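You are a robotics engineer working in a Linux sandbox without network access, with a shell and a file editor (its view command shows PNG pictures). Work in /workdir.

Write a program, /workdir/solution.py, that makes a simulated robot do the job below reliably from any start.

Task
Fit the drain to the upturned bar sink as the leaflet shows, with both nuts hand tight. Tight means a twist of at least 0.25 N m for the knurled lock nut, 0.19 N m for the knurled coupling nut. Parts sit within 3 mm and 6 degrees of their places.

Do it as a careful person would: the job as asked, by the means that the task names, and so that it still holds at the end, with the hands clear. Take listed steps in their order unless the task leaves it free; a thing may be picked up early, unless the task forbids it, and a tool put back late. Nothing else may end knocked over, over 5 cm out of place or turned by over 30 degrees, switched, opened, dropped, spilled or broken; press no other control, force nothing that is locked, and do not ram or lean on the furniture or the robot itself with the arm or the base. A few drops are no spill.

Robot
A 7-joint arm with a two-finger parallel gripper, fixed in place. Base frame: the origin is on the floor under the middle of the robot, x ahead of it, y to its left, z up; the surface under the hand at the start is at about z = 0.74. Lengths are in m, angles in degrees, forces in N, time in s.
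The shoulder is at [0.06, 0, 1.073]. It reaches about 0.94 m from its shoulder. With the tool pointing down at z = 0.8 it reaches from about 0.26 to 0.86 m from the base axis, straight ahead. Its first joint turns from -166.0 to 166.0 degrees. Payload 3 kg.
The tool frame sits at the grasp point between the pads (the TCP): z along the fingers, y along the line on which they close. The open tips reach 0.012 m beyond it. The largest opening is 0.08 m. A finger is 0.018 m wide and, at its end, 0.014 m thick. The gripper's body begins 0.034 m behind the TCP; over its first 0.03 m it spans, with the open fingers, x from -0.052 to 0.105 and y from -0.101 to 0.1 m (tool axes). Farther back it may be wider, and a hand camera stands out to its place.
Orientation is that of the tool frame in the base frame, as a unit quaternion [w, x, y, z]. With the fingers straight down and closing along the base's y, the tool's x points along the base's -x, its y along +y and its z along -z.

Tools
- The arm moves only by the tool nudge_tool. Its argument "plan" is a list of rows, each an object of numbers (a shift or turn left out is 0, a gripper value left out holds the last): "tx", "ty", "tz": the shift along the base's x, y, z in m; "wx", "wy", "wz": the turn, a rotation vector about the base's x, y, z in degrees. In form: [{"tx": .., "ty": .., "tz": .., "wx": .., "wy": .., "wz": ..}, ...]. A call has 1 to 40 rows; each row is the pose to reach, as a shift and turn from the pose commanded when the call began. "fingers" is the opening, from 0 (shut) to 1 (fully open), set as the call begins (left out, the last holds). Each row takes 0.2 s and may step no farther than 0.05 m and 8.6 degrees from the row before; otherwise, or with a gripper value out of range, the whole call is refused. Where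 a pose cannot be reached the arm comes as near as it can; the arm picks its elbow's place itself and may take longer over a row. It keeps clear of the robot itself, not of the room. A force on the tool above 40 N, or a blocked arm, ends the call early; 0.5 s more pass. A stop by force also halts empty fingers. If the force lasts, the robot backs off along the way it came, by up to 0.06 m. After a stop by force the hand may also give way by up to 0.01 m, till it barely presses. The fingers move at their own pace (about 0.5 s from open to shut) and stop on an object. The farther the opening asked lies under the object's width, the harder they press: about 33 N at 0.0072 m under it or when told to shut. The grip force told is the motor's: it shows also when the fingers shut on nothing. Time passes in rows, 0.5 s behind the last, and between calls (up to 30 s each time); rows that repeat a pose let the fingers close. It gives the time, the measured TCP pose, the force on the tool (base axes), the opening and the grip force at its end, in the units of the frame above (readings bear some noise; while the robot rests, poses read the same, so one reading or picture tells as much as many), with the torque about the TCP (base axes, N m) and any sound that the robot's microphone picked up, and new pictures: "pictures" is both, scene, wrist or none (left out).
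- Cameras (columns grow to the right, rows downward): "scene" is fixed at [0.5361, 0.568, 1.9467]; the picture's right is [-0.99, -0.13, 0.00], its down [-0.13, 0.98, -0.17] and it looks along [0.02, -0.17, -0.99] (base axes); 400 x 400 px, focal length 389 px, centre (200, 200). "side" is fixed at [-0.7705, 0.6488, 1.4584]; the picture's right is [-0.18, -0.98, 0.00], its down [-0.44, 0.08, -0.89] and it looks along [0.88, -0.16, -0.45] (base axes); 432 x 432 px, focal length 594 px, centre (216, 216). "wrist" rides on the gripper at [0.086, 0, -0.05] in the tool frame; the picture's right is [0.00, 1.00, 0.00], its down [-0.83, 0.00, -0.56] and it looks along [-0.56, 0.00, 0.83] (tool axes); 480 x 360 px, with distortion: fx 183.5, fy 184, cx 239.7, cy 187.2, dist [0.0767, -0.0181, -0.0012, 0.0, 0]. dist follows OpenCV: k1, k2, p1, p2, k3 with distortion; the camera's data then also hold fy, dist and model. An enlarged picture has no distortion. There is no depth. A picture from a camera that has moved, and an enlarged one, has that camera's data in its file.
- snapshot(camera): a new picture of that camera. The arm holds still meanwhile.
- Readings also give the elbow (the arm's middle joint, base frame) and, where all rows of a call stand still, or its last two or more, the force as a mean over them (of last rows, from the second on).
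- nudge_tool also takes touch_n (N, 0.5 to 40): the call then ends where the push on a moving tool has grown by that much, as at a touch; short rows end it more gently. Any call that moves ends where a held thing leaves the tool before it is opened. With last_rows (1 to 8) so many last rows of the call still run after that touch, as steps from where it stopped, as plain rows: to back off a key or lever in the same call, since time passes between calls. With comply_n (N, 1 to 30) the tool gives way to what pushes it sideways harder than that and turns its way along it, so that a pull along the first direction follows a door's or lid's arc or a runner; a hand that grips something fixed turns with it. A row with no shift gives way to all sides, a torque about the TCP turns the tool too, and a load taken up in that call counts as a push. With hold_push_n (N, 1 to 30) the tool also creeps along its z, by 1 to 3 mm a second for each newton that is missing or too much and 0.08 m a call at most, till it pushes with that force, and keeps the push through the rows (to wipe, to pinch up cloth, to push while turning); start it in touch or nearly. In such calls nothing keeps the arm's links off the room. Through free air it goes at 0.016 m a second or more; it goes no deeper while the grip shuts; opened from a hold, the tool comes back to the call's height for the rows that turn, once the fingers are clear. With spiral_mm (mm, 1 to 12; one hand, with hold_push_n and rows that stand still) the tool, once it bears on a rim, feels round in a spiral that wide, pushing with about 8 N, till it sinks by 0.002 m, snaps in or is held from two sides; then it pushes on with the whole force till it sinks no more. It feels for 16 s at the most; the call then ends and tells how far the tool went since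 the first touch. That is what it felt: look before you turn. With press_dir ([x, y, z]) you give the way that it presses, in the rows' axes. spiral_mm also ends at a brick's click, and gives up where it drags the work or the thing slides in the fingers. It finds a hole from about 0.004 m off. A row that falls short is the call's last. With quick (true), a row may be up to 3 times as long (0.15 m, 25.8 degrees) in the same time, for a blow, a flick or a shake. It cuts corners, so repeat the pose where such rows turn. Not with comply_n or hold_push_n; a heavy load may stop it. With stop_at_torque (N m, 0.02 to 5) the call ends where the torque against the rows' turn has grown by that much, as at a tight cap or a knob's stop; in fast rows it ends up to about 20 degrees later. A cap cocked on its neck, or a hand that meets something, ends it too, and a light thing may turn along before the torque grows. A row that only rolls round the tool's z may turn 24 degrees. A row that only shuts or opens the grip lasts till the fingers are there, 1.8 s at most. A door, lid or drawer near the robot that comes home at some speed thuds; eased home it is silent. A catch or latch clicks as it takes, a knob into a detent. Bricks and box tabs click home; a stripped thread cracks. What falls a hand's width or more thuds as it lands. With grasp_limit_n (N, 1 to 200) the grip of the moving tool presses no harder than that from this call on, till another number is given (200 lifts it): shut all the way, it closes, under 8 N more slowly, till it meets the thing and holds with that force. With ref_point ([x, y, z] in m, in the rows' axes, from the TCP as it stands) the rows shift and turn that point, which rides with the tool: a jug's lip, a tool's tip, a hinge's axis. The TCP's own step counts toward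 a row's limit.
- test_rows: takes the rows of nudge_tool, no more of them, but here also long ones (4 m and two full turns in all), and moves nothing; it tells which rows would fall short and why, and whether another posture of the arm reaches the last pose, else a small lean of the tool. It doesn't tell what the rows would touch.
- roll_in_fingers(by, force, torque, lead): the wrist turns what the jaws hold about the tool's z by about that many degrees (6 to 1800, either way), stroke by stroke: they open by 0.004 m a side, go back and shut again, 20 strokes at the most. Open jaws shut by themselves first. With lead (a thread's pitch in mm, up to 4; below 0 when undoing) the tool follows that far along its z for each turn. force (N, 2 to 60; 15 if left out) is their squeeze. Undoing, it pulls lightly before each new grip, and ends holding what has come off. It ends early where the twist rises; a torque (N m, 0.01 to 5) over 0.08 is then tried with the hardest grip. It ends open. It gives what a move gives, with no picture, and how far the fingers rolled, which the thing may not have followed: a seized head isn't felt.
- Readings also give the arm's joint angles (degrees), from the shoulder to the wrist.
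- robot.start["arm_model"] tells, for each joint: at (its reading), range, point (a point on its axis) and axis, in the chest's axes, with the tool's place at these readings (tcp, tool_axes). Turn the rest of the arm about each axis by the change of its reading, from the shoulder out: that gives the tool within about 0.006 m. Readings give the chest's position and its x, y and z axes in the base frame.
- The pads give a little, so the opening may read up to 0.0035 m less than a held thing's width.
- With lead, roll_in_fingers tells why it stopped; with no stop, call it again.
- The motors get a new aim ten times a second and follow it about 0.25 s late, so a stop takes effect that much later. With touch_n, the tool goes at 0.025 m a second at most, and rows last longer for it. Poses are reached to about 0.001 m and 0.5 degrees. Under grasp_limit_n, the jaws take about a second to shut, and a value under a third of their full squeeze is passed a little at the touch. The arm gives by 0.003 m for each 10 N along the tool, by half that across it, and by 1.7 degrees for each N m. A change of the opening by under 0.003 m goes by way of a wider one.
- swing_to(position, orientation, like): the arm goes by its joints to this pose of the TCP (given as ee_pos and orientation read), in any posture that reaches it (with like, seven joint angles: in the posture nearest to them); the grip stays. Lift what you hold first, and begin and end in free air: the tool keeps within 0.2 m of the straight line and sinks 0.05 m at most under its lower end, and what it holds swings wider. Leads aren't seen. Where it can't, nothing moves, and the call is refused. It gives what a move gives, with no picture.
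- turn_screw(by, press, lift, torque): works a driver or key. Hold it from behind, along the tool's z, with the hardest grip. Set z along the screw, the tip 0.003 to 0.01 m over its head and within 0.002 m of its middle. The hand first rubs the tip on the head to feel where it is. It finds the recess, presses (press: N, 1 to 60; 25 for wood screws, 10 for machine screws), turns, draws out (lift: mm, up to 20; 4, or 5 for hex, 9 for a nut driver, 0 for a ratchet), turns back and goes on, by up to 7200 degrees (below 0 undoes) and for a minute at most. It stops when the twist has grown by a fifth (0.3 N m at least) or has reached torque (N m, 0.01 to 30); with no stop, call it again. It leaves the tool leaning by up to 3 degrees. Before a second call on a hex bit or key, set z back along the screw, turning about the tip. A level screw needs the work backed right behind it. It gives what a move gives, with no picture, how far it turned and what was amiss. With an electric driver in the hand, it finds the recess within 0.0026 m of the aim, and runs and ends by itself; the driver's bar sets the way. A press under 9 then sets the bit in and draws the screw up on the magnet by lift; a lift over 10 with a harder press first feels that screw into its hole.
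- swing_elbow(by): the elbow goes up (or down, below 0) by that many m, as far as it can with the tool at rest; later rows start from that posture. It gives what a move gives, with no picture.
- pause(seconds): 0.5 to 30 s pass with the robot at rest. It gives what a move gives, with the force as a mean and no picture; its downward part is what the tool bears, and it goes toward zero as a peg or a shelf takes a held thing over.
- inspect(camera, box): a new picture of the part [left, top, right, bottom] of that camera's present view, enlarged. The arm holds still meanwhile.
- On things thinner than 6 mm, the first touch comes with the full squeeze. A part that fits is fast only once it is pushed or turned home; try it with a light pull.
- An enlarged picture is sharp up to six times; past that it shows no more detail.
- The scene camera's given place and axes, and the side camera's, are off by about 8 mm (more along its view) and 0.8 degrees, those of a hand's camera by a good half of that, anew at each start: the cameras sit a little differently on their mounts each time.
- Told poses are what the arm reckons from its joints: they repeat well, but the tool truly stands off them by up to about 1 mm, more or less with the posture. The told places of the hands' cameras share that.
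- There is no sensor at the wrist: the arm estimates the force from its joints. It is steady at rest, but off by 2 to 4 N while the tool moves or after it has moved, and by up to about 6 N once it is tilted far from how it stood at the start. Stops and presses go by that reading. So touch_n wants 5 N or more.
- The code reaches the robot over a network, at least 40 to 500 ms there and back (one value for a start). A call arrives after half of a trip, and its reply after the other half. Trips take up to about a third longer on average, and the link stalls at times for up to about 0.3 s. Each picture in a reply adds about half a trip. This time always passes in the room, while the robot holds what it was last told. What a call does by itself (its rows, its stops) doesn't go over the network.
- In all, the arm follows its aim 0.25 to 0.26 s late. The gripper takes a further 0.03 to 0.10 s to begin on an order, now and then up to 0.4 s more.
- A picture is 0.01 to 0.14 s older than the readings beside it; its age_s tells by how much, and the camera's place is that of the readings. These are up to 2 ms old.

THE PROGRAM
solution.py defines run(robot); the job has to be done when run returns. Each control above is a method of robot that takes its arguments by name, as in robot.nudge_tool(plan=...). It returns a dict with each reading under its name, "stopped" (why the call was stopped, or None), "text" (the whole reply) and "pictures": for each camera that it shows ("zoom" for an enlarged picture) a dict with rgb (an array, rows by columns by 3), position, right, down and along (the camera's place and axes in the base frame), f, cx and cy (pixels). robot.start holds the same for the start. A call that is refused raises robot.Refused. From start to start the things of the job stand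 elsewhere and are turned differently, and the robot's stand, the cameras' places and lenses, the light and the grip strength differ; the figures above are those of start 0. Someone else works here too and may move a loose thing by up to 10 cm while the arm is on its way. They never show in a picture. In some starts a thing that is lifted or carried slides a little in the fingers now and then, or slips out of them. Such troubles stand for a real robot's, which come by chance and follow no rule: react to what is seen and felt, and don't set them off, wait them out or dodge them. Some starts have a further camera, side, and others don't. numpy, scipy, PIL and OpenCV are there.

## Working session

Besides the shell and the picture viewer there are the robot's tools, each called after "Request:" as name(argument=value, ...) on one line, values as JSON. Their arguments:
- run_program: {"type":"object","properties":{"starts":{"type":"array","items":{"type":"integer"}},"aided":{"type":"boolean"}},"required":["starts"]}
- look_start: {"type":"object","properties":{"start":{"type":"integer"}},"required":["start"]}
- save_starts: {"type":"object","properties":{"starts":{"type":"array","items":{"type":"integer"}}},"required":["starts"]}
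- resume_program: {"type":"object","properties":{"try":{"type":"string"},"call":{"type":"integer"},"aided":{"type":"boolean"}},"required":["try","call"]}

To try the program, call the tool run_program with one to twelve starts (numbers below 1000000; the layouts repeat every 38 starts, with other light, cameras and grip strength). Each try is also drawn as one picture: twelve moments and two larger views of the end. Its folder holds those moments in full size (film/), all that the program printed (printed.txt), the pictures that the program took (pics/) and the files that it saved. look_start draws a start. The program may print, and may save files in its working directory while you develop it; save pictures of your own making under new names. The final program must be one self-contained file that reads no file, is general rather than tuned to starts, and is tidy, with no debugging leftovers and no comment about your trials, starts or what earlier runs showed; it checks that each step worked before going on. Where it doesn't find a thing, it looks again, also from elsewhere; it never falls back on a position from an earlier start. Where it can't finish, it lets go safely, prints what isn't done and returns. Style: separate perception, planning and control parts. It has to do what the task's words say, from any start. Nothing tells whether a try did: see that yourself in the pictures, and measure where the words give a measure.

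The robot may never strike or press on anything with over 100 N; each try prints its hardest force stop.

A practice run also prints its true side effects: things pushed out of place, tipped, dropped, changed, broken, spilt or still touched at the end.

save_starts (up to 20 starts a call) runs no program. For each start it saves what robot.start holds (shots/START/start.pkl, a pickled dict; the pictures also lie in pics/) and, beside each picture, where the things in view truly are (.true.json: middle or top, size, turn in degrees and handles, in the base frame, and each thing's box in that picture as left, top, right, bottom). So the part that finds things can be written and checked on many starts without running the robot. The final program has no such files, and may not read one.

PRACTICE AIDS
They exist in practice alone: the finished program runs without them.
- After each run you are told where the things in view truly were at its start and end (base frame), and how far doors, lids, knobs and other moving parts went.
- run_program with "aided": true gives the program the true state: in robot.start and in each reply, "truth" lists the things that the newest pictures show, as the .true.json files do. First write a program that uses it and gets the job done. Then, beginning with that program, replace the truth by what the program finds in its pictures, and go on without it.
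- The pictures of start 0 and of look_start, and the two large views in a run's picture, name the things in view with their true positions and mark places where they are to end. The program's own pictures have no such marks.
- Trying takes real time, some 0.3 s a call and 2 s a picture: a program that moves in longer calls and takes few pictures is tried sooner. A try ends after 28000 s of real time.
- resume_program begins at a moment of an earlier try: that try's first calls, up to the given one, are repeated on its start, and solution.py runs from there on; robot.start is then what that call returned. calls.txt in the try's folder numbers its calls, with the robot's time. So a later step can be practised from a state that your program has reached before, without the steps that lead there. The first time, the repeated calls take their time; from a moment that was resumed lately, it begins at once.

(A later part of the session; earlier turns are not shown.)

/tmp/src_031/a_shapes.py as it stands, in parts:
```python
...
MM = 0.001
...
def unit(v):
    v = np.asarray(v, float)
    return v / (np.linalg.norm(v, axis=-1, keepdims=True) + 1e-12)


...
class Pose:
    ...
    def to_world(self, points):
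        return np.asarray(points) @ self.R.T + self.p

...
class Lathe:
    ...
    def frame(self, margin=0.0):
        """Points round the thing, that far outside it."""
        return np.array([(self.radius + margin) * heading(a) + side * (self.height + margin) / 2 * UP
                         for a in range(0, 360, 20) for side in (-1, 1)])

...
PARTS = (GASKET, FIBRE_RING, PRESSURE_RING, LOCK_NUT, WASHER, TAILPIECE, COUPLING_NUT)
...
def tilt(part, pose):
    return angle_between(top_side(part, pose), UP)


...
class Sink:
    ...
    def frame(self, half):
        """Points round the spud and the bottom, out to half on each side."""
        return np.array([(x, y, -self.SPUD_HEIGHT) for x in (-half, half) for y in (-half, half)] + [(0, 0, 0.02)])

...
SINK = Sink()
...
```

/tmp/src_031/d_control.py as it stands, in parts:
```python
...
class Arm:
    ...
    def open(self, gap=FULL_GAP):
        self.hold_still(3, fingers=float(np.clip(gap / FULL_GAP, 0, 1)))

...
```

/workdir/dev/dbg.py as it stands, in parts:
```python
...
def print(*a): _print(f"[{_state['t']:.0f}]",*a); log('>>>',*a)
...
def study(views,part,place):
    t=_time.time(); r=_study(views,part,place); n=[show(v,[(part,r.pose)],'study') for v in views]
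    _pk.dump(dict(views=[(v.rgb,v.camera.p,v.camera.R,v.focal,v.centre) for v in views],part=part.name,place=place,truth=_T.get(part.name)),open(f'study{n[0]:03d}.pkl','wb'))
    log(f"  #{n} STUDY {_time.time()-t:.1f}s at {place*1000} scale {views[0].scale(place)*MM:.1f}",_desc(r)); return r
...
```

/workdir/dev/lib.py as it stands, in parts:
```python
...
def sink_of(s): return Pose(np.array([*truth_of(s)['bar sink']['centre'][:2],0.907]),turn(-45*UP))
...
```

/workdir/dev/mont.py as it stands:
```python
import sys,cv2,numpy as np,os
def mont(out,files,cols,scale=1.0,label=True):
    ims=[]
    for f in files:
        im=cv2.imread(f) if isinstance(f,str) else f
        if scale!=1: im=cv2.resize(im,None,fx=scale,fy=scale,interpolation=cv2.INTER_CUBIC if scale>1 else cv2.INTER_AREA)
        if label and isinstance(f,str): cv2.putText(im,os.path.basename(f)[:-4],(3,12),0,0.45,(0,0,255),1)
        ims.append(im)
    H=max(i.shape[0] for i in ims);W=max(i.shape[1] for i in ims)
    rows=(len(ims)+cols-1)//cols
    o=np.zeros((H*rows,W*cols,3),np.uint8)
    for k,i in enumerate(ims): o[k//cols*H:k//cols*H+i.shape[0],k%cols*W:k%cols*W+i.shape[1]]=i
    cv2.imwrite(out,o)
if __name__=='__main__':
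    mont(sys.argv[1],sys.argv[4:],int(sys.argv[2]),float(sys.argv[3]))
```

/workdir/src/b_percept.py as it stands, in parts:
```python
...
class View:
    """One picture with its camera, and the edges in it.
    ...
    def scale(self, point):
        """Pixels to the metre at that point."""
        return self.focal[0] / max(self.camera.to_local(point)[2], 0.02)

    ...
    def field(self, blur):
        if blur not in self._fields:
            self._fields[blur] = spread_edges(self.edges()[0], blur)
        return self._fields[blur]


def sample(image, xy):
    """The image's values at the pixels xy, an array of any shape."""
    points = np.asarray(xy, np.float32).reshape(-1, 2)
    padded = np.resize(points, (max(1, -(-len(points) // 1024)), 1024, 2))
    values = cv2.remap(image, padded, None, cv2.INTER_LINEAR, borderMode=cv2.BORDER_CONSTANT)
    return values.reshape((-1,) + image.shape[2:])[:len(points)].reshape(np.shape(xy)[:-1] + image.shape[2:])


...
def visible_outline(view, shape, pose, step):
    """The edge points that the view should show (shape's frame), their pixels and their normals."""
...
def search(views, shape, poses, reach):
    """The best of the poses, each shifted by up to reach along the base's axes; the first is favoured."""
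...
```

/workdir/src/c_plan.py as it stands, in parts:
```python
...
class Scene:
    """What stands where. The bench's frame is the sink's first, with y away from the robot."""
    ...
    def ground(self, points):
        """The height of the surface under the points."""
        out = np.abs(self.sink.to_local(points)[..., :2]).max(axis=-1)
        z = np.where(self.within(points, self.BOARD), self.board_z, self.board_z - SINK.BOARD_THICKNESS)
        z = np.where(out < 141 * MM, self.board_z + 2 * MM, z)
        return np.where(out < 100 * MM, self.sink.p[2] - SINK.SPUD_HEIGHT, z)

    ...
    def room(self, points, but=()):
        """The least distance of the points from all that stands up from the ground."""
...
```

Request:
run_program(starts=[7,8], aided=true)

```text
start 7: the program ran to its end; ended at 1498 s after 590 calls; force stops 0; side effects: dr lock was dropped, not set down; dr cup was dropped, not set down; picture: runs/032_start7/film.png
truly, at the start (base frame, m): rubber gasket middle [0.131, 0.583, 0.759], turned -45.0 degrees; fibre friction ring middle [0.067, 0.675, 0.758], turned -45.0 degrees; pressure ring middle [0.146, 0.812, 0.753], turned 92.0 degrees; flanged washer middle [0.634, 0.159, 0.758], turned 95.0 degrees; chrome tailpiece middle [0.619, 0.413, 0.794], turned 33.0 degrees; knurled lock nut middle [0.257, 0.778, 0.755], turned 138.0 degrees; knurled coupling nut middle [0.491, 0.136, 0.757], turned 162.0 degrees; bar sink middle [0.357, 0.456, 0.828], turned -45.0 degrees; drain job board middle [0.35, 0.449, 0.749], turned -45.0 degrees
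truly, at the end (base frame, m): rubber gasket middle [0.356, 0.457, 0.861], turned -88.0 degrees; fibre friction ring middle [0.357, 0.456, 0.863], turned -98.0 degrees; pressure ring middle [0.358, 0.456, 0.869], turned 64.0 degrees; flanged washer middle [0.357, 0.457, 0.908], turned 138.0 degrees; chrome tailpiece middle [0.432, 0.394, 0.876], turned -48.0 degrees; knurled lock nut middle [0.357, 0.456, 0.886], turned 133.0 degrees; knurled coupling nut middle [0.491, 0.136, 0.757], turned 162.0 degrees; bar sink middle [0.357, 0.456, 0.828], turned -45.0 degrees; drain job board middle [0.35, 0.449, 0.749], turned -45.0 degrees; drain leaflet middle [0.773, 0.53, 0.873], turned -42.0 degrees
[104] The rubber gasket: forced drop.
[271] OK rubber gasket
[312] The fibre friction ring: forced drop.
[389] OK fibre friction ring
[428] The pressure ring: forced drop.
[546] OK pressure ring
[581] The knurled lock nut: forced drop.
[690] OK knurled lock nut
[737] The flanged washer: forced drop.
[819] OK flanged washer
[853] The chrome tailpiece: forced drop.
[968] The chrome tailpiece: it is not where it seemed to be.
[1072] The chrome tailpiece: it is not where it seemed to be.
[1164] The chrome tailpiece: it is not where it seemed to be.
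[1255] The chrome tailpiece: it is not where it seemed to be.
[1358] The chrome tailpiece: it is not where it seemed to be.
[1493] The chrome tailpiece: it is not where it seemed to be.
[1498] FAILED chrome tailpiece the chrome tailpiece could not be fitted

start 8: the program ran to its end; ended at 2294 s after 906 calls; force stops 0; side effects: dr nut on the floor; picture: runs/032_start8/film.png
truly, at the start (base frame, m): rubber gasket middle [0.131, 0.513, 0.759], turned -45.0 degrees; fibre friction ring middle [0.067, 0.605, 0.758], turned -45.0 degrees; pressure ring middle [0.183, 0.709, 0.753], turned -39.0 degrees; flanged washer middle [0.447, 0.202, 0.758], turned 111.0 degrees; chrome tailpiece middle [0.641, 0.3, 0.794], turned 169.0 degrees; knurled lock nut middle [0.309, 0.654, 0.755], turned -6.0 degrees; knurled coupling nut middle [0.499, 0.253, 0.757], turned 26.0 degrees; bar sink middle [0.357, 0.385, 0.828], turned -45.0 degrees; drain job board middle [0.35, 0.378, 0.749], turned -45.0 degrees
truly, at the end (base frame, m): rubber gasket middle [0.357, 0.385, 0.861], turned 101.0 degrees; fibre friction ring middle [0.357, 0.385, 0.863], turned 19.0 degrees; pressure ring middle [0.358, 0.385, 0.869], turned 152.0 degrees; flanged washer middle [0.358, 0.386, 0.908], turned 45.0 degrees; chrome tailpiece middle [0.358, 0.386, 0.954], turned -168.0 degrees; knurled lock nut middle [0.309, 0.654, 0.755], turned -6.0 degrees; knurled coupling nut middle [0.417, -1.253, 0.024], turned -155.0 degrees; bar sink middle [0.357, 0.385, 0.828], turned -45.0 degrees; drain job board middle [0.35, 0.378, 0.749], turned -45.0 degrees; drain leaflet middle [0.79, 0.474, 0.873], turned -51.0 degrees
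[102] The rubber gasket: forced drop.
[178] OK rubber gasket
[220] The fibre friction ring: forced drop.
[303] OK fibre friction ring
[344] The pressure ring: forced drop.
[458] The pressure ring: it slipped out of the fingers.
[515] OK pressure ring
[547] The knurled lock nut: it slipped out of the fingers.
[614] The knurled lock nut: it is not to be seen.
[676] The knurled lock nut: it is not to be seen.
[725] The knurled lock nut: it is not to be seen.
[780] The knurled lock nut: it is not to be seen.
[839] The knurled lock nut: it is not to be seen.
[904] The knurled lock nut: it is not to be seen.
[910] FAILED knurled lock nut the knurled lock nut could not be fitted
[972] The flanged washer: forced drop.
[1065] OK flanged washer
[1096] The chrome tailpiece: it slipped out of the fingers.
[1163] The chrome tailpiece: it is not to be seen.
[1235] The chrome tailpiece: it is not to be seen.
[1329] The chrome tailpiece: it is not to be seen.
[1367] The chrome tailpiece: it is not to be seen.
[1429] The chrome tailpiece: it is not to be seen.
[1594] OK chrome tailpiece
[1636] The knurled coupling nut: forced drop.
[1737] The knurled coupling nut: it is not where it seemed to be.
[1831] The knurled coupling nut: there is no way to take it.
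[1940] The knurled coupling nut: there is no way to take it.
[2056] The knurled coupling nut: there is no way to take it.
[2183] The knurled coupling nut: it is not where it seemed to be.
[2289] The knurled coupling nut: it is not where it seemed to be.
[2294] FAILED knurled coupling nut the knurled coupling nut could not be fitted
```

```bash
cd /workdir; grep -E "DROPPED|>>>|STUDY|NOV|real time" runs/032_start7/log.txt | cut -c1-250 | head -70
```

```text
DROPPED rubber gasket ([0.214, 0.542, 0.752], 2)
>>> The rubber gasket: forced drop.
  #14 NOV 12 [780.2 188.1 740.5]; 6 [551.5 491.8 740.5]
  #15 NOV 131 [196.3 561.3 749.5]
  #16 NOV 256 [212.2 549.6 749.5]
  #[17, 18] STUDY 3.5s at [212.2 549.6 749.5] scale 1.9 rubber gasket fit 0.70 col 1.00 p[214.8 542.1 752.2] tilt 2.6 err[0.8 0.1 0.2] ttilt 2
  #[24, 25] STUDY 3.4s at [156.9 526.7 749.5] scale 1.9 rubber gasket fit 0.69 col 1.00 p[168.5 522.3 751.2] tilt 0.2 err[ 0.5 -0.7  0.2] ttilt 0
>>> OK rubber gasket
DROPPED fibre friction ring ([0.327, 0.49, 0.873], 26)
>>> The fibre friction ring: forced drop.
  #40 NOV 4 [777.  176.4 740.5]
  #41 NOV 213 [315.  501.7 859.7]
  #42 NOV 
  #[43, 44] STUDY 3.4s at [315.  501.7 859.7] scale 2.0 fibre friction ring fit 0.60 col 0.75 p[327.4 489.6 873.1] tilt 26.7 err[ 0.4 -0.4  0.1] ttilt 26
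>>> OK fibre friction ring
DROPPED pressure ring ([0.218, 0.73, 0.753], 0)
>>> The pressure ring: forced drop.
  #57 NOV 6 [549.4 498.2 740.5]
  #58 NOV 63 [357.3 435.9 859.4]
  #59 NOV 331 [216.7 727.8 749.5]
  #[60, 61] STUDY 5.1s at [216.7 727.8 749.5] scale 1.8 pressure ring fit 0.51 col 1.00 p[218.7 729.2 753.9] tilt 0.8 err[ 0.7 -0.8  0.9] ttilt 0
  #[62, 63] STUDY 3.4s at [357.3 435.9 859.4] scale 2.1 pressure ring fit 0.12 col 1.00 p[367.2 415.3 877.5] tilt 85.6 err[ 149.2 -314.7  124.5] ttilt 0
  #[64, 65] STUDY 4.1s at [549.4 498.2 740.5] scale 1.8 pressure ring fit 0.27 col 0.35 p[525.2 527.1 733.7] tilt 73.6 err[ 307.2 -202.9  -19.3] ttilt 0
>>> OK pressure ring
DROPPED knurled lock nut ([0.309, 0.689, 0.755], 0)
>>> The knurled lock nut: forced drop.
  #77 NOV 9 [780.2 192.3 740.5]; 5 [548.4 501.3 740.5]
  #78 NOV 381 [303.7 710.7 749.5]; 86 [370.1 444.3 859.9]
  #79 NOV 456 [307.9 687.3 749.5]
  #[80, 81] STUDY 4.2s at [307.9 687.3 749.5] scale 1.9 knurled lock nut fit 0.59 col 0.78 p[309.2 688.8 755.7] tilt 0.5 err[ 0.2 -0.2  0.7] ttilt 0
  #[82, 83] STUDY 3.2s at [370.1 444.3 859.9] scale 1.8 knurled lock nut fit 0.00 col 1.00 p[370.1 444.3 859.9] tilt 0.0 err[  61.1 -244.7  104.9] ttilt 0
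  #[84, 85] STUDY 3.9s at [548.4 501.3 740.5] scale 1.8 knurled lock nut fit 0.50 col 0.94 p[620.  548.6 723.6] tilt 57.8 err[ 311.  -140.4  -31.4] ttilt 0
>>> OK knurled lock nut
DROPPED flanged washer ([0.563, 0.306, 0.758], 0)
>>> The flanged washer: forced drop.
  #101 NOV 326 [566.1 309.3 749.5]; 20 [781.2 193.4 740.5]; 12 [652.2 443.9 740.5]
  #102 NOV 112 [568.2 313.6 749.5]; 101 [374.4 465.5 859.8]; 24 [660.6 405.7 740.5]
  #103 NOV 
  #[104, 105] STUDY 4.7s at [566.1 309.3 749.5] scale 2.0 flanged washer fit 0.69 col 1.00 p[564.1 306.3 758.3] tilt 0.2 err[1.1 0.3 0.3] ttilt 0
>>> OK flanged washer
DROPPED chrome tailpiece ([0.432, 0.394, 0.876], 91)
>>> The chrome tailpiece: forced drop.
  #118 NOV 10 [782.3 194.5 740.5]
  #119 NOV 156 [353.1 467.7 859.2]; 130 [471.9 427.2 751.5]; 95 [411.4 379.6 859.2]; 3 [650.  395.1 740.5]
  #120 NOV 
  #[121, 122] STUDY 9.4s at [353.1 467.7 859.2] scale 1.3 chrome tailpiece fit 0.29 col 1.00 p[349.2 461.7 905.2] tilt 139.7 err[-82.8  67.7  29.2] ttilt 91
  #[123, 124] STUDY 7.4s at [471.9 427.2 751.5] scale 1.3 chrome tailpiece fit 0.00 col 1.00 p[471.9 427.2 751.5] tilt 0.0 err[  39.9   33.2 -124.5] ttilt 91
  #[125, 126] STUDY 10.5s at [411.4 379.6 859.2] scale 1.7 chrome tailpiece fit 0.46 col 1.00 p[432.8 394.  875.3] tilt 90.9 err[ 0.8  0.  -0.7] ttilt 91
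  #[127, 128] STUDY 10.0s at [650.  395.1 740.5] scale 1.5 chrome tailpiece fit 0.23 col 0.93 p[699.9 400.2 765.4] tilt 100.2 err[ 267.9    6.2 -110.6] ttilt 91
>>> The chrome tailpiece: it is not where it seemed to be.
  #132 NOV 23 [783.4 195.5 740.5]; 4 [549.4 502.4 740.5]
  #133 NOV 151 [351.  467.7 859.2]; 131 [471.9 427.2 751.5]; 94 [412.4 378.5 859.2]
  #134 NOV 
  #[135, 136] STUDY 9.0s at [351.  467.7 859.2] scale 1.5 chrome tailpiece fit 0.19 col 0.32 p[376.2 437.7 906. ] tilt 171.0 err[-55.8  43.7  30. ] ttilt 91
  #[137, 138] STUDY 7.0s at [471.9 427.2 751.5] scale 1.3 chrome tailpiece fit 0.00 col 1.00 p[471.9 427.2 751.5] tilt 0.0 err[  39.9   33.2 -124.5] ttilt 91
  #[139, 140] STUDY 9.9s at [412.4 378.5 859.2] scale 1.7 chrome tailpiece fit 0.46 col 1.00 p[432.9 393.9 875.8] tilt 91.6 err[ 0.9 -0.1 -0.2] ttilt 91
  #[141, 142] STUDY 10.2s at [549.4 502.4 740.5] scale 1.3 chrome tailpiece fit 0.22 col 0.88 p[609.6 487.7 764.9] tilt 105.0 err[ 177.6   93.7 -111.1] ttilt 91
>>> The chrome tailpiece: it is not where it seemed to be.
  #146 NOV 6 [790.8 190.2 740.5]
  #147 NOV 149 [354.2 466.6 859.2]; 128 [471.9 427.2 751.5]; 94 [412.4 378.5 859.2]
  #148 NOV 
  #[149, 150] STUDY 9.2s at [354.2 466.6 859.2] scale 1.3 chrome tailpiece fit 0.31 col 1.00 p[349.7 461.  905. ] tilt 140.4 err[-82.3  67.   29. ] ttilt 91
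  #[151, 152] STUDY 7.7s at [471.9 427.2 751.5] scale 1.3 chrome tailpiece fit 0.18 col 0.99 p[487.7 430.8 785.8] tilt 127.8 err[ 55.7  36.8 -90.2] ttilt 91
  #[153, 154] STUDY 10.8s at [412.4 378.5 859.2] scale 1.7 chrome tailpiece fit 0.45 col 1.00 p[433.  393.9 876.1] tilt 91.6 err[ 1.  -0.1  0.1] ttilt 91
>>> The chrome tailpiece: it is not where it seemed to be.
  #158 NOV 16 [784.4 194.4 740.5]
  #159 NOV 161 [354.2 468.7 859.2]; 137 [471.9 427.2 751.5]; 94 [412.4 378.5 859.2]
  #160 NOV 
  #[161, 162] STUDY 9.8s at [354.2 468.7 859.2] scale 1.3 chrome tailpiece fit 0.29 col 1.00 p[350.8 454.8 916.5] tilt 139.5 err[-81.2  60.8  40.5] ttilt 91
  #[163, 164] STUDY 7.5s at [471.9 427.2 751.5] scale 1.3 chrome tailpiece fit 0.13 col 1.00 p[485.5 429.  785.6] tilt 58.7 err[ 53.5  35.  -90.4] ttilt 91
```

```bash
cd /workdir && awk '/#\[127, 128\]/{f=1} /#132 NOV/{f=0} f' runs/032_start7/log.txt | cut -c1-220; cd runs/032_start7; python3 ../../dev/mont.py ../../dev/a.png 3 1 d125*.jpg d126*.jpg d13[01]*.jpg d129*.jpg; python3 ../../dev/mont.py ../../dev/b.png 2 1 d118_nov.jpg d119_nov.jpg d041_nov.jpg d016_nov.jpg
```

```text
  #[127, 128] STUDY 10.0s at [650.  395.1 740.5] scale 1.5 chrome tailpiece fit 0.23 col 0.93 p[699.9 400.2 765.4] tilt 100.2 err[ 267.9    6.2 -110.6] ttilt 91
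   [962] nudge n22  p[ 417.7  378.8 1049.1] F[ 0.  -1.  -0.9] Mz-0.04 g80.0/0.1 j3 4 
  spot 0.3s sc 1.1 n holder 0.60/1.0 [482.8 233.  741.7] T1
  #129 confirm 0.3s scale 3.7: wooden holder fit 0.53 col 0.99 p[482.  233.5 742.6] tilt 1.3
  #130 confirm 0.3s scale 3.7: wooden holder fit 0.54 col 0.99 p[482.1 233.5 742.2] tilt 1.1
  scan 8.3s SCAN ling nut 0.65; n holder 0.53
  grasp 0.2s polar [519.6  46.6 874.9  10.6  -0.  -22. ] open 48 body 11
   [968] nudge n9  p[416.5 378.2 923. ] F[-0.5 -1.4 -0.5] Mz-0.09 g80.0/0.1 j3 6 
  #131 confirm 0.2s scale 3.4: chrome tailpiece fit 0.60 col 0.03 p[432.3 393.6 876.9] tilt 91.0 err[ 0.3 -0.4  0.9] ttilt 91
>>> The chrome tailpiece: it is not where it seemed to be.
   [970] nudge n3 {'fingers': 1.0} p[416.5 378.2 923. ] F[-0.5 -1.1 -0.1] Mz-0.09 g80.0/0.0 j3 6 
   [973] nudge n7 {'touch_n': 20} p[416.2 378.1 962.5] F[ 0.  -1.3 -1.6] Mz-0.06 g80.0/0.0 j3 6 
   [977] nudge n12  p[ 505.6  211.9 1050.1] F[ 1.2 -1.5 -1.7] Mz0.0 g80.0/0.1 j3 -2 
```

View /workdir/dev/a.png

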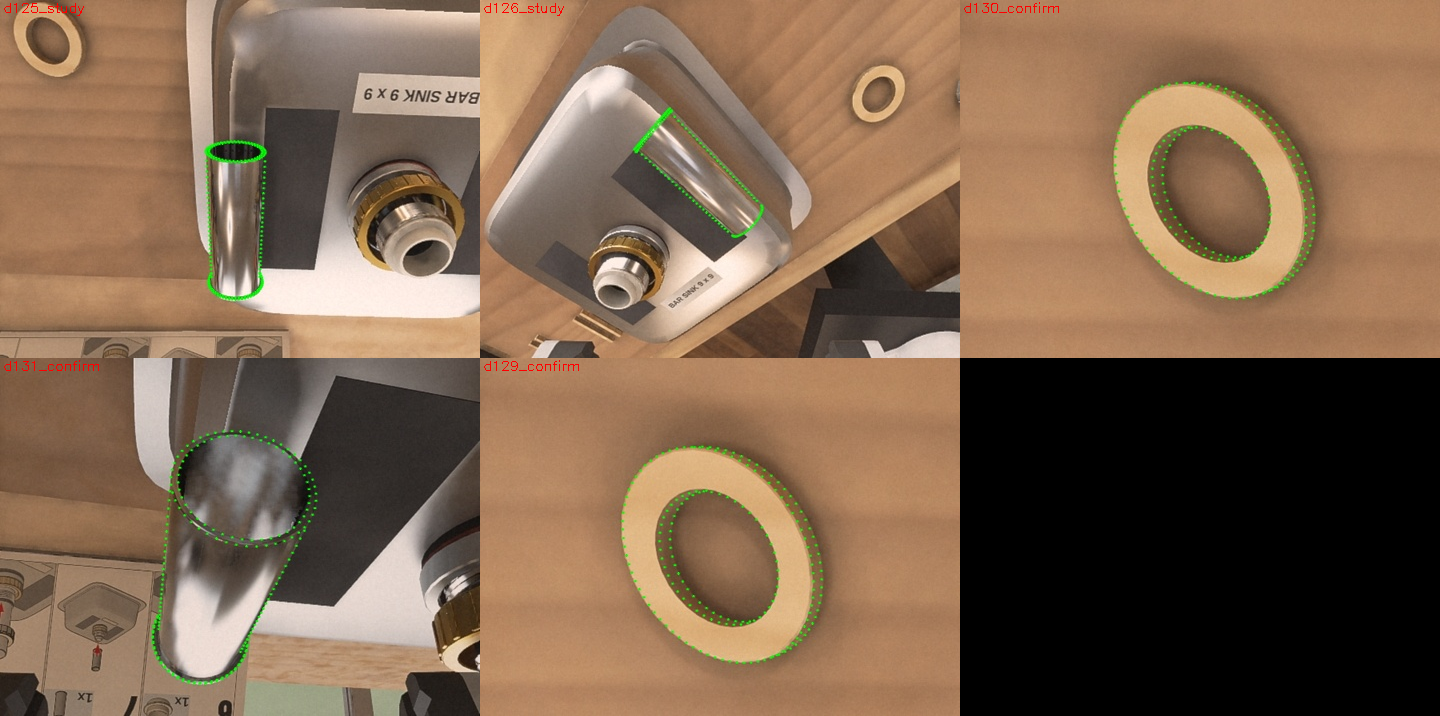

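View /workdir/dev/b.png

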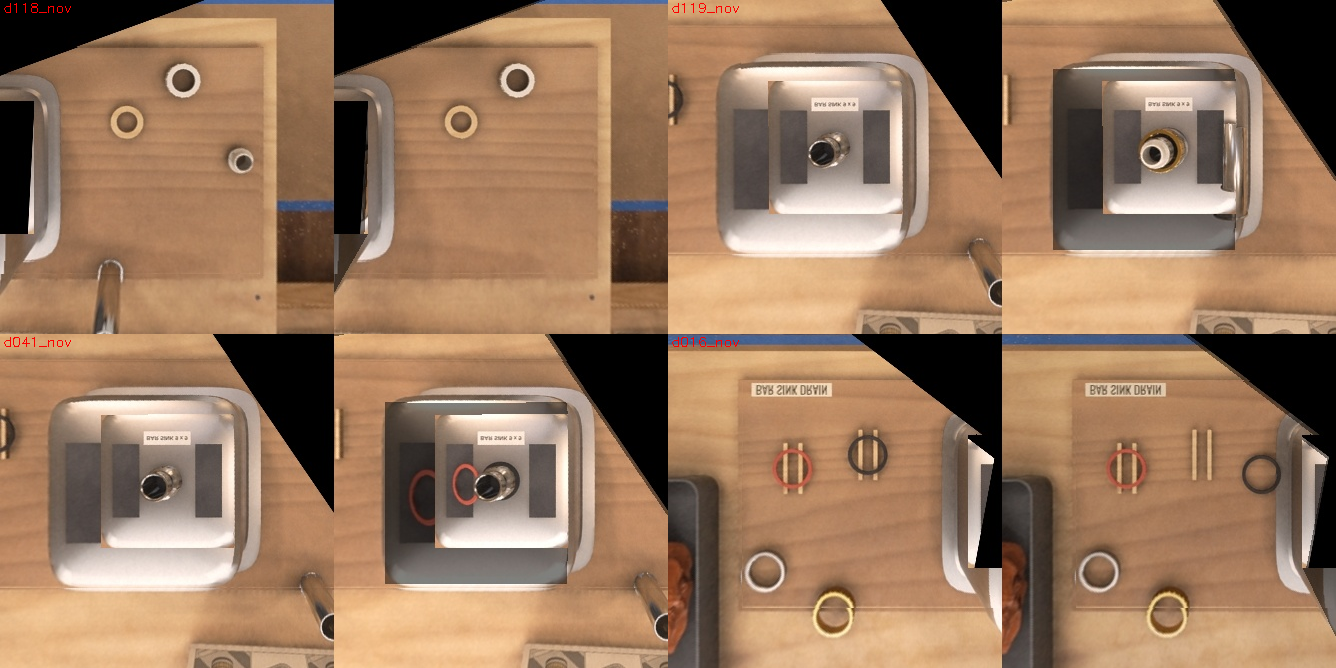

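```bash
cd /workdir && grep -E "DROPPED|>>>|STUDY|NOV|real time" runs/032_start8/log.txt | cut -c1-230 | awk '/lock nut: it is not to be seen/{n++; if(n==1) skip=1} /FAILED knurled lock/{skip=0} !skip' | head -120
```

```text
DROPPED rubber gasket ([0.344, 0.445, 0.861], 180)
>>> The rubber gasket: forced drop.
  #14 NOV 
  #15 NOV 162 [359.1 438.  859.7]
  #16 NOV 
  #[17, 18] STUDY 3.4s at [359.1 438.  859.7] scale 2.2 rubber gasket fit 0.61 col 1.00 p[344.6 446.  861.3] tilt 0.2 err[0.6 1.  0.3] ttilt 180
>>> OK rubber gasket
DROPPED fibre friction ring ([0.309, 0.435, 0.86], 0)
>>> The fibre friction ring: forced drop.
  #33 NOV 9 [ 531.6 -139.5  740.7]
  #34 NOV 186 [309.2 443.1 859.9]; 19 [431.9 551.7 740.7]
  #35 NOV 67 [291.2 442.  859.9]; 10 [204.4 705.9 749.7]
  #[36, 37] STUDY 3.3s at [309.2 443.1 859.9] scale 2.1 fibre friction ring fit 0.66 col 1.00 p[309.7 435.4 860.9] tilt 1.0 err[0.7 0.4 0.9] ttilt 0
>>> OK fibre friction ring
DROPPED pressure ring ([0.248, 0.611, 0.753], 180)
>>> The pressure ring: forced drop.
  #53 NOV 5 [841.5 134.  740.7]
  #54 NOV 287 [240.7 623.2 749.7]; 46 [342.3 365.8 859.8]; 16 [429.8 553.8 740.7]
  #55 NOV 293 [250.3 611.6 749.7]
  #[56, 57] STUDY 4.7s at [250.3 611.6 749.7] scale 1.9 pressure ring fit 0.50 col 1.00 p[248.1 611.7 753.4] tilt 0.3 err[0.1 0.7 0.4] ttilt 180
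  #[58, 59] STUDY 3.5s at [342.3 365.8 859.8] scale 2.2 pressure ring fit 0.00 col 1.00 p[342.3 365.8 859.8] tilt 0.0 err[  94.3 -245.2  106.8] ttilt 180
  #[60, 61] STUDY 4.0s at [429.8 553.8 740.7] scale 2.1 pressure ring fit 0.31 col 1.00 p[412.5 515.6 790.8] tilt 74.9 err[164.5 -95.4  37.8] ttilt 180
>>> The pressure ring: it slipped out of the fingers.
  #67 NOV 9 [866.  118.2 740.7]
  #68 NOV 42 [338.1 367.9 859.8]; 8 [431.9 551.7 740.7]
  #69 NOV 
  #[70, 71] STUDY 3.5s at [338.1 367.9 859.8] scale 2.2 pressure ring fit 0.00 col 1.00 p[338.1 367.9 859.8] tilt 0.0 err[-19.9 -17.1  -9.2] ttilt 180
  #[72, 73] STUDY 4.1s at [431.9 551.7 740.7] scale 2.1 pressure ring fit 0.39 col 0.55 p[396.2 577.7 783.6] tilt 91.9 err[ 38.2 192.7 -85.4] ttilt 180
>>> OK pressure ring
>>> The knurled lock nut: it slipped out of the fingers.
  #78 NOV 18 [855.4 107.6 740.7]
  #79 NOV 36 [338.1 367.9 860.1]; 12 [437.2 546.4 740.7]; 5 [606.5 325.3 749.7]
  #80 NOV 
  #[81, 82] STUDY 3.0s at [338.1 367.9 860.1] scale 2.1 knurled lock nut fit 0.00 col 1.00 p[338.1 367.9 860.1] tilt 0.0 err[  29.1 -286.1  105.1] ttilt 0
  #[83, 84] STUDY 3.6s at [437.2 546.4 740.7] scale 1.8 knurled lock nut fit 0.19 col 0.88 p[450.9 509.2 756.5] tilt 80.5 err[ 141.9 -144.8    1.5] ttilt 0
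  #[85, 86] STUDY 3.8s at [606.5 325.3 749.7] scale 2.0 knurled lock nut fit 0.29 col 0.88 p[612.4 333.8 765.3] tilt 61.1 err[ 303.4 -320.2   10.3] ttilt 0
>>> FAILED knurled lock nut the knurled lock nut could not be fitted
DROPPED flanged washer ([0.425, 0.261, 0.76], 0)
>>> The flanged washer: forced drop.
  #154 NOV 125 [427.5 262.1 751.7]; 4 [868.1 120.3 740.7]
  #155 NOV 41 [339.1 369.  859.9]; 3 [284.1 666.9 749.7]
  #156 NOV 
  #[157, 158] STUDY 4.4s at [427.5 262.1 751.7] scale 2.0 flanged washer fit 0.58 col 1.00 p[425.2 261.7 760.6] tilt 1.4 err[0.2 0.7 0.6] ttilt 0
>>> OK flanged washer
>>> The chrome tailpiece: it slipped out of the fingers.
  #169 NOV 
  #170 NOV 80 [372.  385.  859.4]; 17 [435.1 548.5 740.7]
  #171 NOV 
  #[172, 173] STUDY 9.1s at [372.  385.  859.4] scale 1.6 chrome tailpiece fit 0.22 col 1.00 p[344.2 360.4 900.5] tilt 13.8 err[-296.8   62.4  106.5] ttilt 0
  #[174, 175] STUDY 9.6s at [435.1 548.5 740.7] scale 1.3 chrome tailpiece fit 0.22 col 1.00 p[418.2 557.9 753.6] tilt 85.2 err[-222.8  259.9  -40.4] ttilt 0
>>> The chrome tailpiece: it is not to be seen.
  #179 NOV 
  #180 NOV 80 [372.  385.  858.9]; 14 [425.5 558.1 740.7]
  #181 NOV 
  #[182, 183] STUDY 9.5s at [372.  385.  858.9] scale 1.6 chrome tailpiece fit 0.22 col 1.00 p[344.4 360.3 900.6] tilt 13.6 err[-296.6   62.3  106.6] ttilt 0
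  #[184, 185] STUDY 10.4s at [425.5 558.1 740.7] scale 1.3 chrome tailpiece fit 0.23 col 1.00 p[452.5 528.4 757.1] tilt 84.4 err[-188.5  230.4  -36.9] ttilt 0
>>> The chrome tailpiece: it is not to be seen.
  #189 NOV 11 [ 568.7 -134.1  740.7]
  #190 NOV 83 [372.  385.  858.6]; 16 [430.8 552.8 740.7]
  #191 NOV 4 [ 74.5 881.5 740.7]
  #[192, 193] STUDY 9.3s at [372.  385.  858.6] scale 1.6 chrome tailpiece fit 0.22 col 1.00 p[335.6 368.6 900.3] tilt 16.1 err[-305.4   70.6  106.3] ttilt 0
  #[194, 195] STUDY 10.0s at [430.8 552.8 740.7] scale 1.3 chrome tailpiece fit 0.19 col 1.00 p[399.8 568.5 755.4] tilt 85.8 err[-241.2  270.5  -38.6] ttilt 0
  #[196, 197] STUDY 10.5s at [ 74.5 881.5 740.7] scale 1.4 chrome tailpiece fit 0.22 col 0.00 p[ 55.1 923.7 773.4] tilt 106.0 err[-585.9  625.7  -20.6] ttilt 0
>>> The chrome tailpiece: it is not to be seen.
  #201 NOV 5 [859.6 111.8 740.7]
  #202 NOV 82 [370.9 383.9 859.6]
  #203 NOV 
  #[204, 205] STUDY 9.2s at [370.9 383.9 859.6] scale 1.6 chrome tailpiece fit 0.29 col 1.00 p[387.  337.3 888.7] tilt 82.1 err[-254.    39.3   94.7] ttilt 0
>>> The chrome tailpiece: it is not to be seen.
  #209 NOV 6 [850.1 121.3 740.7]; 3 [ 536.9 -144.8  740.7]
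  #210 NOV 79 [370.9 383.9 859.5]; 3 [314.3 514.2 751.7]
  #211 NOV 
  #[212, 213] STUDY 9.2s at [370.9 383.9 859.5] scale 1.6 chrome tailpiece fit 0.24 col 1.00 p[343.9 360.1 901. ] tilt 13.4 err[-297.1   62.1  107. ] ttilt 0
  #[214, 215] STUDY 7.7s at [314.3 514.2 751.7] scale 1.4 chrome tailpiece fit 0.00 col 1.00 p[314.3 514.2 751.7] tilt 0.0 err[-326.7  216.2  -42.3] ttilt 0
>>> The chrome tailpiece: it is not to be seen.
  #219 NOV 6 [ 549.6 -125.7  740.7]
  #220 NOV 80 [373.  383.9 859.6]; 4 [607.6 322.1 749.7]; 4 [280.9 663.7 749.7]
  #221 NOV 3 [ 73.4 874.1 740.7]
  #[222, 223] STUDY 9.2s at [373.  383.9 859.6] scale 1.6 chrome tailpiece fit 0.23 col 1.00 p[343.8 360.5 900.3] tilt 13.6 err[-297.2   62.5  106.3] ttilt 0
  #[224, 225] STUDY 10.6s at [607.6 322.1 749.7] scale 1.5 chrome tailpiece fit 0.51 col 1.00 p[641.5 298.6 794.6] tilt 0.4 err[0.5 0.6 0.6] ttilt 0
  #[226, 227] STUDY 10.8s at [280.9 663.7 749.7] scale 1.3 chrome tailpiece fit 0.22 col 0.81 p[310.2 656.2 798.7] tilt 142.0 err[-330.8  358.2    4.7] ttilt 0
  #[228, 229] STUDY 9.9s at [ 73.4 874.1 740.7] scale 1.3 chrome tailpiece fit 0.25 col 0.00 p[ 80.9 857.5 783.2] tilt 122.5 err[-560.1  559.5  -10.8] ttilt 0
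>>> OK chrome tailpiece
DROPPED knurled coupling nut ([0.665, -0.728, 0.024], 90)
>>> The knurled coupling nut: forced drop.
  #240 NOV 6 [ 552.8 -124.6  740.7]; 4 [674.5 304.3 740.7]; 3 [879.7 132.  740.7]
  #241 NOV 311 [431.4 383.1 859.8]; 15 [565.1 358.  749.7]; 10 [434.  549.6 740.7]
  #242 NOV 
  #[243, 244] STUDY 4.6s at [431.4 383.1 859.8] scale 2.3 knurled coupling nut fit 0.38 col 1.00 p[437.  337.3 873.1] tilt 100.8 err[  20.  1590.3  849.1] ttilt 90
  #[245, 246] STUDY 4.6s at [565.1 358.  749.7] scale 2.1 knurled coupling nut fit 0.29 col 0.23 p[569.5 376.1 761.7] tilt 120.7 err[ 152.5 1629.1  737.7] ttilt 90
  #[247, 248] STUDY 4.4s at [434.  549.6 740.7] scale 1.7 knurled coupling nut fit 0.38 col 1.00 p[426.2 501.8 755.1] tilt 92.7 err[   9.2 1754.8  731.1] ttilt 90
  #[249, 250] STUDY 4.6s at [674.5 304.3 740.7] scale 1.9 knurled coupling nut fit 0.32 col 0.32 p[664.4 321.4 770.9] tilt 79.0 err[ 247.4 1574.4  746.9] ttilt 90
>>> The knurled coupling nut: it is not where it seemed to be.
  #253 NOV 8 [667.1 309.6 740.7]
  #254 NOV 313 [432.4 386.3 859.8]; 14 [565.1 360.2 749.7]; 9 [433.  550.7 740.7]
  #255 NOV 
  #[256, 257] STUDY 4.7s at [432.4 386.3 859.8] scale 2.3 knurled coupling nut fit 0.36 col 1.00 p[439.2 340.2 874. ] tilt 78.7 err[  22.2 1593.2  850. ] ttilt 90
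  #[258, 259] STUDY 4.6s at [565.1 360.2 749.7] scale 2.1 knurled coupling nut fit 0.34 col 0.16 p[521.  331.7 762. ] tilt 64.1 err[ 104.  1584.7  738. ] ttilt 90
  #[260, 261] STUDY 4.4s at [433.  550.7 740.7] scale 2.1 knurled coupling nut fit 0.39 col 1.00 p[419.9 506.  762.1] tilt 105.0 err[   2.9 1759.   738.1] ttilt 90
  #[262, 263] STUDY 4.6s at [667.1 309.6 740.7] scale 1.9 knurled coupling nut fit 0.27 col 0.36 p[661.2 325.5 769.5] tilt 100.6 err[ 244.2 1578.5  745.5] ttilt 90
>>> The knurled coupling nut: there is no way to take it.
  #[264, 265] STUDY 4.4s at [419.9 506.  751.7] scale 1.8 knurled coupling nut fit 0.31 col 1.00 p[383.5 541.  781.8] tilt 76.1 err[ -33.5 1794.   757.8] ttilt 90
  #266 NOV 7 [666.  310.6 740.7]; 6 [ 536.9 -144.8  740.7]; 3 [855.4 107.6 740.7]
  #267 NOV 311 [432.4 384.1 859.8]; 15 [567.2 360.2 749.7]; 12 [433.  550.7 740.7]
  #268 NOV 
  #[269, 270] STUDY 4.4s at [432.4 384.1 859.8] scale 2.3 knurled coupling nut fit 0.36 col 1.00 p[438.6 339.5 874.5] tilt 78.9 err[  21.6 1592.5  850.5] ttilt 90
  #[271, 272] STUDY 4.8s at [567.2 360.2 749.7] scale 2.1 knurled coupling nut fit 0.26 col 0.24 p[569.9 376.3 761.7] tilt 120.0 err[ 152.9 1629.3  737.7] ttilt 90
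  #[273, 274] STUDY 4.9s at [433.  550.7 740.7] scale 2.0 knurled coupling nut fit 0.40 col 1.00 p[421.6 504.6 762.9] tilt 105.0 err[   4.6 1757.6  738.9] ttilt 90
  #[275, 276] STUDY 4.9s at [666.  310.6 740.7] scale 1.9 knurled coupling nut fit 0.31 col 0.35 p[659.6 326.4 770.5] tilt 78.8 err[ 242.6 1579.4  746.5] ttilt 90
>>> The knurled coupling nut: there is no way to take it.
  #[277, 278] STUDY 4.8s at [421.6 504.6 751.7] scale 1.7 knurled coupling nut fit 0.38 col 1.00 p[411.7 515.7 772.9] tilt 84.7 err[  -5.3 1768.7  748.9] ttilt 90
  #279 NOV 8 [669.2 307.4 740.7]; 8 [ 560.2 -132.   740.7]; 4 [863.9 116.1 740.7]
  #280 NOV 313 [432.4 384.1 859.8]; 19 [561.9 357.  749.7]; 12 [436.1 547.5 740.7]
  #281 NOV 
  #[282, 283] STUDY 4.5s at [432.4 384.1 859.8] scale 2.3 knurled coupling nut fit 0.37 col 1.00 p[437.7 338.2 874.5] tilt 79.1 err[  20.7 1591.2  850.5] ttilt 90
  #[284, 285] STUDY 5.3s at [561.9 357.  749.7] scale 2.0 knurled coupling nut fit 0.34 col 0.16 p[519.8 328.1 765.5] tilt 115.9 err[ 102.8 1581.1  741.5] ttilt 90
  #[286, 287] STUDY 5.2s at [436.1 547.5 740.7] scale 1.8 knurled coupling nut fit 0.36 col 1.00 p[425.1 503.  753.8] tilt 92.8 err[   8.1 1756.   729.8] ttilt 90
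  #[288, 289] STUDY 5.0s at [669.2 307.4 740.7] scale 1.9 knurled coupling nut fit 0.29 col 0.37 p[667.7 318.9 769.8] tilt 102.2 err[ 250.7 1571.9  745.8] ttilt 90
>>> The knurled coupling nut: there is no way to take it.
  #[290, 291] STUDY 5.0s at [411.7 515.7 751.7] scale 2.0 knurled coupling nut fit 0.38 col 1.00 p[411.5 516.1 773.4] tilt 84.2 err[  -5.5 1769.1  749.4] ttilt 90
```

```bash
cd /workdir && cat > dev/t13.py <<'E'
from lib import *
import re
from multiprocessing import Pool
np.set_printoptions(precision=2)
def load(f):
    d=pickle.load(open(f,'rb')); s=int(re.search(r'start(\d+)',f).group(1))%38; sink=sink_of(s); vs=[]
    for rgb,p,R,focal,c in d['views']:
        v=View(dict(rgb=rgb,position=p,right=R[:,0],down=R[:,1],along=R[:,2],f=focal[0],cx=c[0]+.5,cy=c[1]+.5),None,[(SINK,sink)]); vs.append(v)
    return d,vs,Scene(sink),[p for p in PARTS if p.name==d['part']][0]
def support(view,shape,pose):
    points,xy,n=visible_outline(view,shape,pose,1.5*MM)
    w=np.c_[n[:,0]**2-n[:,1]**2,2*n[:,0]*n[:,1]]
    return (sample(view.field(max(0.8,round(0.3*MM*view.scale(pose.p)*2)/2)),xy)*w).sum(axis=1),w
def one(f):
    d,vs,sc,part=load(f); r=study(vs,part,d['place'],sc) if study.__code__.co_argcount>3 else study(vs,part,d['place'])
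    if r.fit==0: return f"{f[-20:]} none"
    t=d['truth']; err=np.linalg.norm(r.pose.p-t['centre'])*1000
    per=[];bal=[]
    for v in vs:
        s,w=support(v,part,r.pose); per.append(s.mean()); m=unit(w.mean(axis=0)); a=w@m>0.3
        bal.append([s[a].mean(),s[~a].mean() if (~a).sum()>4 else 0])
    fr=r.pose.to_world(part.frame()); low=(fr[:,2]-sc.ground(fr)).min()
    return f"{'TRUE ' if err<5 else 'false'} {f[-20:]} {part.name[-10:]} fit {r.fit:.2f} col {r.colour:.2f} per {np.array(per)} bal {np.array(bal).ravel()} low {low*1000:.0f} room {sc.room(fr)*1000:.0f} tilt {tilt(part,r.pose):.0f}"
if __name__=='__main__':
    fs=sorted(sum([glob.glob(f'/workdir/runs/{r}_start*/study*.pkl') for r in sys.argv[1:]],[])); keep=[]; seen=[]
    for f in fs:
        d=pickle.load(open(f,'rb')); k=(os.path.dirname(f),d['part'],*np.round(d['place'][:2]/0.02))
        if k not in seen: seen.append(k); keep.append(f)
    with Pool(2) as pool: print('\n'.join(sorted(pool.map(one,keep))))
E
cd dev && time python3 t13.py 032
```

```text
TRUE  _start7/study017.pkl ber gasket fit 0.70 col 1.00 per [0.71 0.69] bal [0.71 0.72 0.67 0.7 ] low 0 room 17 tilt 3
TRUE  _start7/study024.pkl ber gasket fit 0.69 col 1.00 per [0.72 0.66] bal [0.73 0.71 0.65 0.67] low 0 room 35 tilt 0
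TRUE  _start7/study043.pkl ction ring fit 0.61 col 0.76 per [0.59 0.62] bal [0.57 0.61 0.6  0.64] low 0 room -0 tilt 27
TRUE  _start7/study060.pkl ssure ring fit 0.51 col 1.00 per [0.53 0.49] bal [0.57 0.5  0.52 0.47] low -0 room 146 tilt 1
TRUE  _start7/study080.pkl d lock nut fit 0.59 col 0.78 per [0.59 0.6 ] bal [0.65 0.55 0.66 0.55] low -0 room 61 tilt 1
TRUE  _start7/study104.pkl ged washer fit 0.69 col 1.00 per [0.71 0.67] bal [0.71 0.71 0.68 0.66] low 0 room 118 tilt 0
TRUE  _start7/study125.pkl  tailpiece fit 0.46 col 1.00 per [0.51 0.39] bal [0.5  0.52 0.28 0.53] low -2 room 64 tilt 91
TRUE  _start8/study017.pkl ber gasket fit 0.61 col 1.00 per [0.61 0.61] bal [0.64 0.59 0.61 0.6 ] low 0 room 10 tilt 0
TRUE  _start8/study036.pkl ction ring fit 0.66 col 1.00 per [0.66 0.66] bal [0.65 0.67 0.63 0.68] low 0 room 17 tilt 1
TRUE  _start8/study056.pkl ssure ring fit 0.50 col 1.00 per [0.57 0.44] bal [0.61 0.54 0.51 0.38] low -0 room 92 tilt 0
TRUE  _start8/study157.pkl ged washer fit 0.58 col 1.00 per [0.56 0.6 ] bal [0.52 0.58 0.62 0.58] low 0 room 2 tilt 1
TRUE  _start8/study224.pkl  tailpiece fit 0.51 col 1.00 per [0.47 0.54] bal [0.47 0.48 0.56 0.52] low 0 room 29 tilt 0
_start7/study082.pkl none
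_start7/study123.pkl none
_start8/study058.pkl none
_start8/study081.pkl none
_start8/study123.pkl none
_start8/study214.pkl none
false _start7/study062.pkl ssure ring fit 0.15 col 1.00 per [0.09 0.24] bal [0.1  0.01 0.24 0.  ] low -12 room -76 tilt 79
false _start7/study064.pkl ssure ring fit 0.27 col 0.35 per [0.36 0.14] bal [0.36 0.   0.14 0.  ] low -35 room -9 tilt 74
false _start7/study084.pkl d lock nut fit 0.50 col 0.94 per [0.6  0.31] bal [0.6  0.   0.31 0.  ] low -44 room -93 tilt 58
false _start7/study121.pkl  tailpiece fit 0.29 col 1.00 per [0.42 0.18] bal [0.44 0.41 0.26 0.03] low 0 room 1 tilt 140
false _start7/study127.pkl  tailpiece fit 0.23 col 0.93 per [0.07 0.41] bal [ 0.16 -0.04  0.63 -0.06] low 0 room -52 tilt 100
false _start7/study141.pkl  tailpiece fit 0.22 col 0.88 per [0.1  0.34] bal [ 0.23 -0.09  0.54 -0.08] low -4 room -49 tilt 105
false _start7/study189.pkl  tailpiece fit 0.22 col 1.00 per [0.36 0.09] bal [ 0.53  0.02  0.21 -0.05] low 0 room 5 tilt 95
false _start7/study195.pkl  tailpiece fit 0.26 col 0.89 per [0.08 0.46] bal [ 0.18 -0.02  0.68 -0.04] low -10 room -59 tilt 100
false _start8/study060.pkl ssure ring fit 0.31 col 1.00 per [0.35 0.26] bal [0.35 0.   0.26 0.  ] low 10 room 5 tilt 75
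false _start8/study072.pkl ssure ring fit 0.39 col 0.55 per [0.22 0.52] bal [0.22 0.   0.52 0.  ] low 15 room 45 tilt 88
false _start8/study083.pkl d lock nut fit 0.19 col 0.88 per [0.16 0.2 ] bal [0.16 0.   0.21 0.  ] low -21 room 14 tilt 81
false _start8/study085.pkl d lock nut fit 0.29 col 0.88 per [0.56 0.09] bal [ 0.56  0.    0.16 -0.01] low -12 room 21 tilt 61
false _start8/study095.pkl d lock nut fit 0.39 col 0.76 per [0.66 0.15] bal [0.66 0.   0.16 0.01] low -3 room 24 tilt 76
false _start8/study105.pkl d lock nut fit 0.58 col 0.34 per [0.46 0.64] bal [0.46 0.   0.64 0.  ] low -63 room 13 tilt 76
false _start8/study125.pkl d lock nut fit 0.41 col 0.85 per [0.68 0.1 ] bal [0.68 0.   0.1  0.  ] low -16 room 20 tilt 84
false _start8/study172.pkl  tailpiece fit 0.23 col 1.00 per [0.28 0.18] bal [0.2  0.37 0.29 0.04] low -7 room -86 tilt 13
false _start8/study174.pkl  tailpiece fit 0.22 col 1.00 per [0.33 0.06] bal [ 0.5  -0.01  0.18 -0.06] low -19 room 2 tilt 85
false _start8/study184.pkl  tailpiece fit 0.23 col 1.00 per [0.38 0.05] bal [ 0.58 -0.05  0.31 -0.02] low -16 room -8 tilt 84
false _start8/study194.pkl  tailpiece fit 0.19 col 1.00 per [0.29 0.03] bal [ 0.45 -0.04  0.15 -0.08] low -17 room -2 tilt 86
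false _start8/study196.pkl  tailpiece fit 0.22 col 0.00 per [0.38 0.01] bal [ 0.6  -0.08  0.03 -0.01] low 4 room -75 tilt 106
false _start8/study226.pkl  tailpiece fit 0.22 col 0.81 per [0.05 0.41] bal [0.05 0.03 0.42 0.4 ] low 3 room 100 tilt 142
false _start8/study243.pkl upling nut fit 0.39 col 1.00 per [0.77 0.06] bal [ 0.77  0.    0.08 -0.03] low -11 room -19 tilt 101
false _start8/study245.pkl upling nut fit 0.29 col 0.23 per [0.58 0.09] bal [0.58 0.   0.13 0.04] low -12 room 23 tilt 121
false _start8/study247.pkl upling nut fit 0.38 col 1.00 per [0.62 0.28] bal [0.62 0.   0.28 0.  ] low -20 room 7 tilt 93
false _start8/study249.pkl upling nut fit 0.32 col 0.32 per [0.08 0.67] bal [0.1  0.06 0.67 0.  ] low -0 room 12 tilt 79
false _start8/study260.pkl upling nut fit 0.39 col 1.00 per [0.3  0.43] bal [0.3  0.   0.43 0.  ] low -14 room -1 tilt 105
false _start8/study262.pkl upling nut fit 0.27 col 0.36 per [0.08 0.55] bal [0.1  0.05 0.55 0.  ] low 4 room 10 tilt 101
false _start8/study264.pkl upling nut fit 0.31 col 1.00 per [0.1  0.59] bal [0.14 0.03 0.59 0.  ] low 6 room 6 tilt 76
false _start8/study275.pkl upling nut fit 0.31 col 0.35 per [0.08 0.66] bal [0.1  0.04 0.66 0.  ] low 5 room 11 tilt 79
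false _start8/study290.pkl upling nut fit 0.38 col 1.00 per [0.73 0.13] bal [0.73 0.   0.16 0.05] low -2 room 9 tilt 84
false _start8/study311.pkl upling nut fit 0.30 col 1.00 per [0.2  0.35] bal [0.2  0.   0.35 0.  ] low -29 room -5 tilt 75
real	2m6.956s
user	3m41.055s
sys	0m12.374s
```

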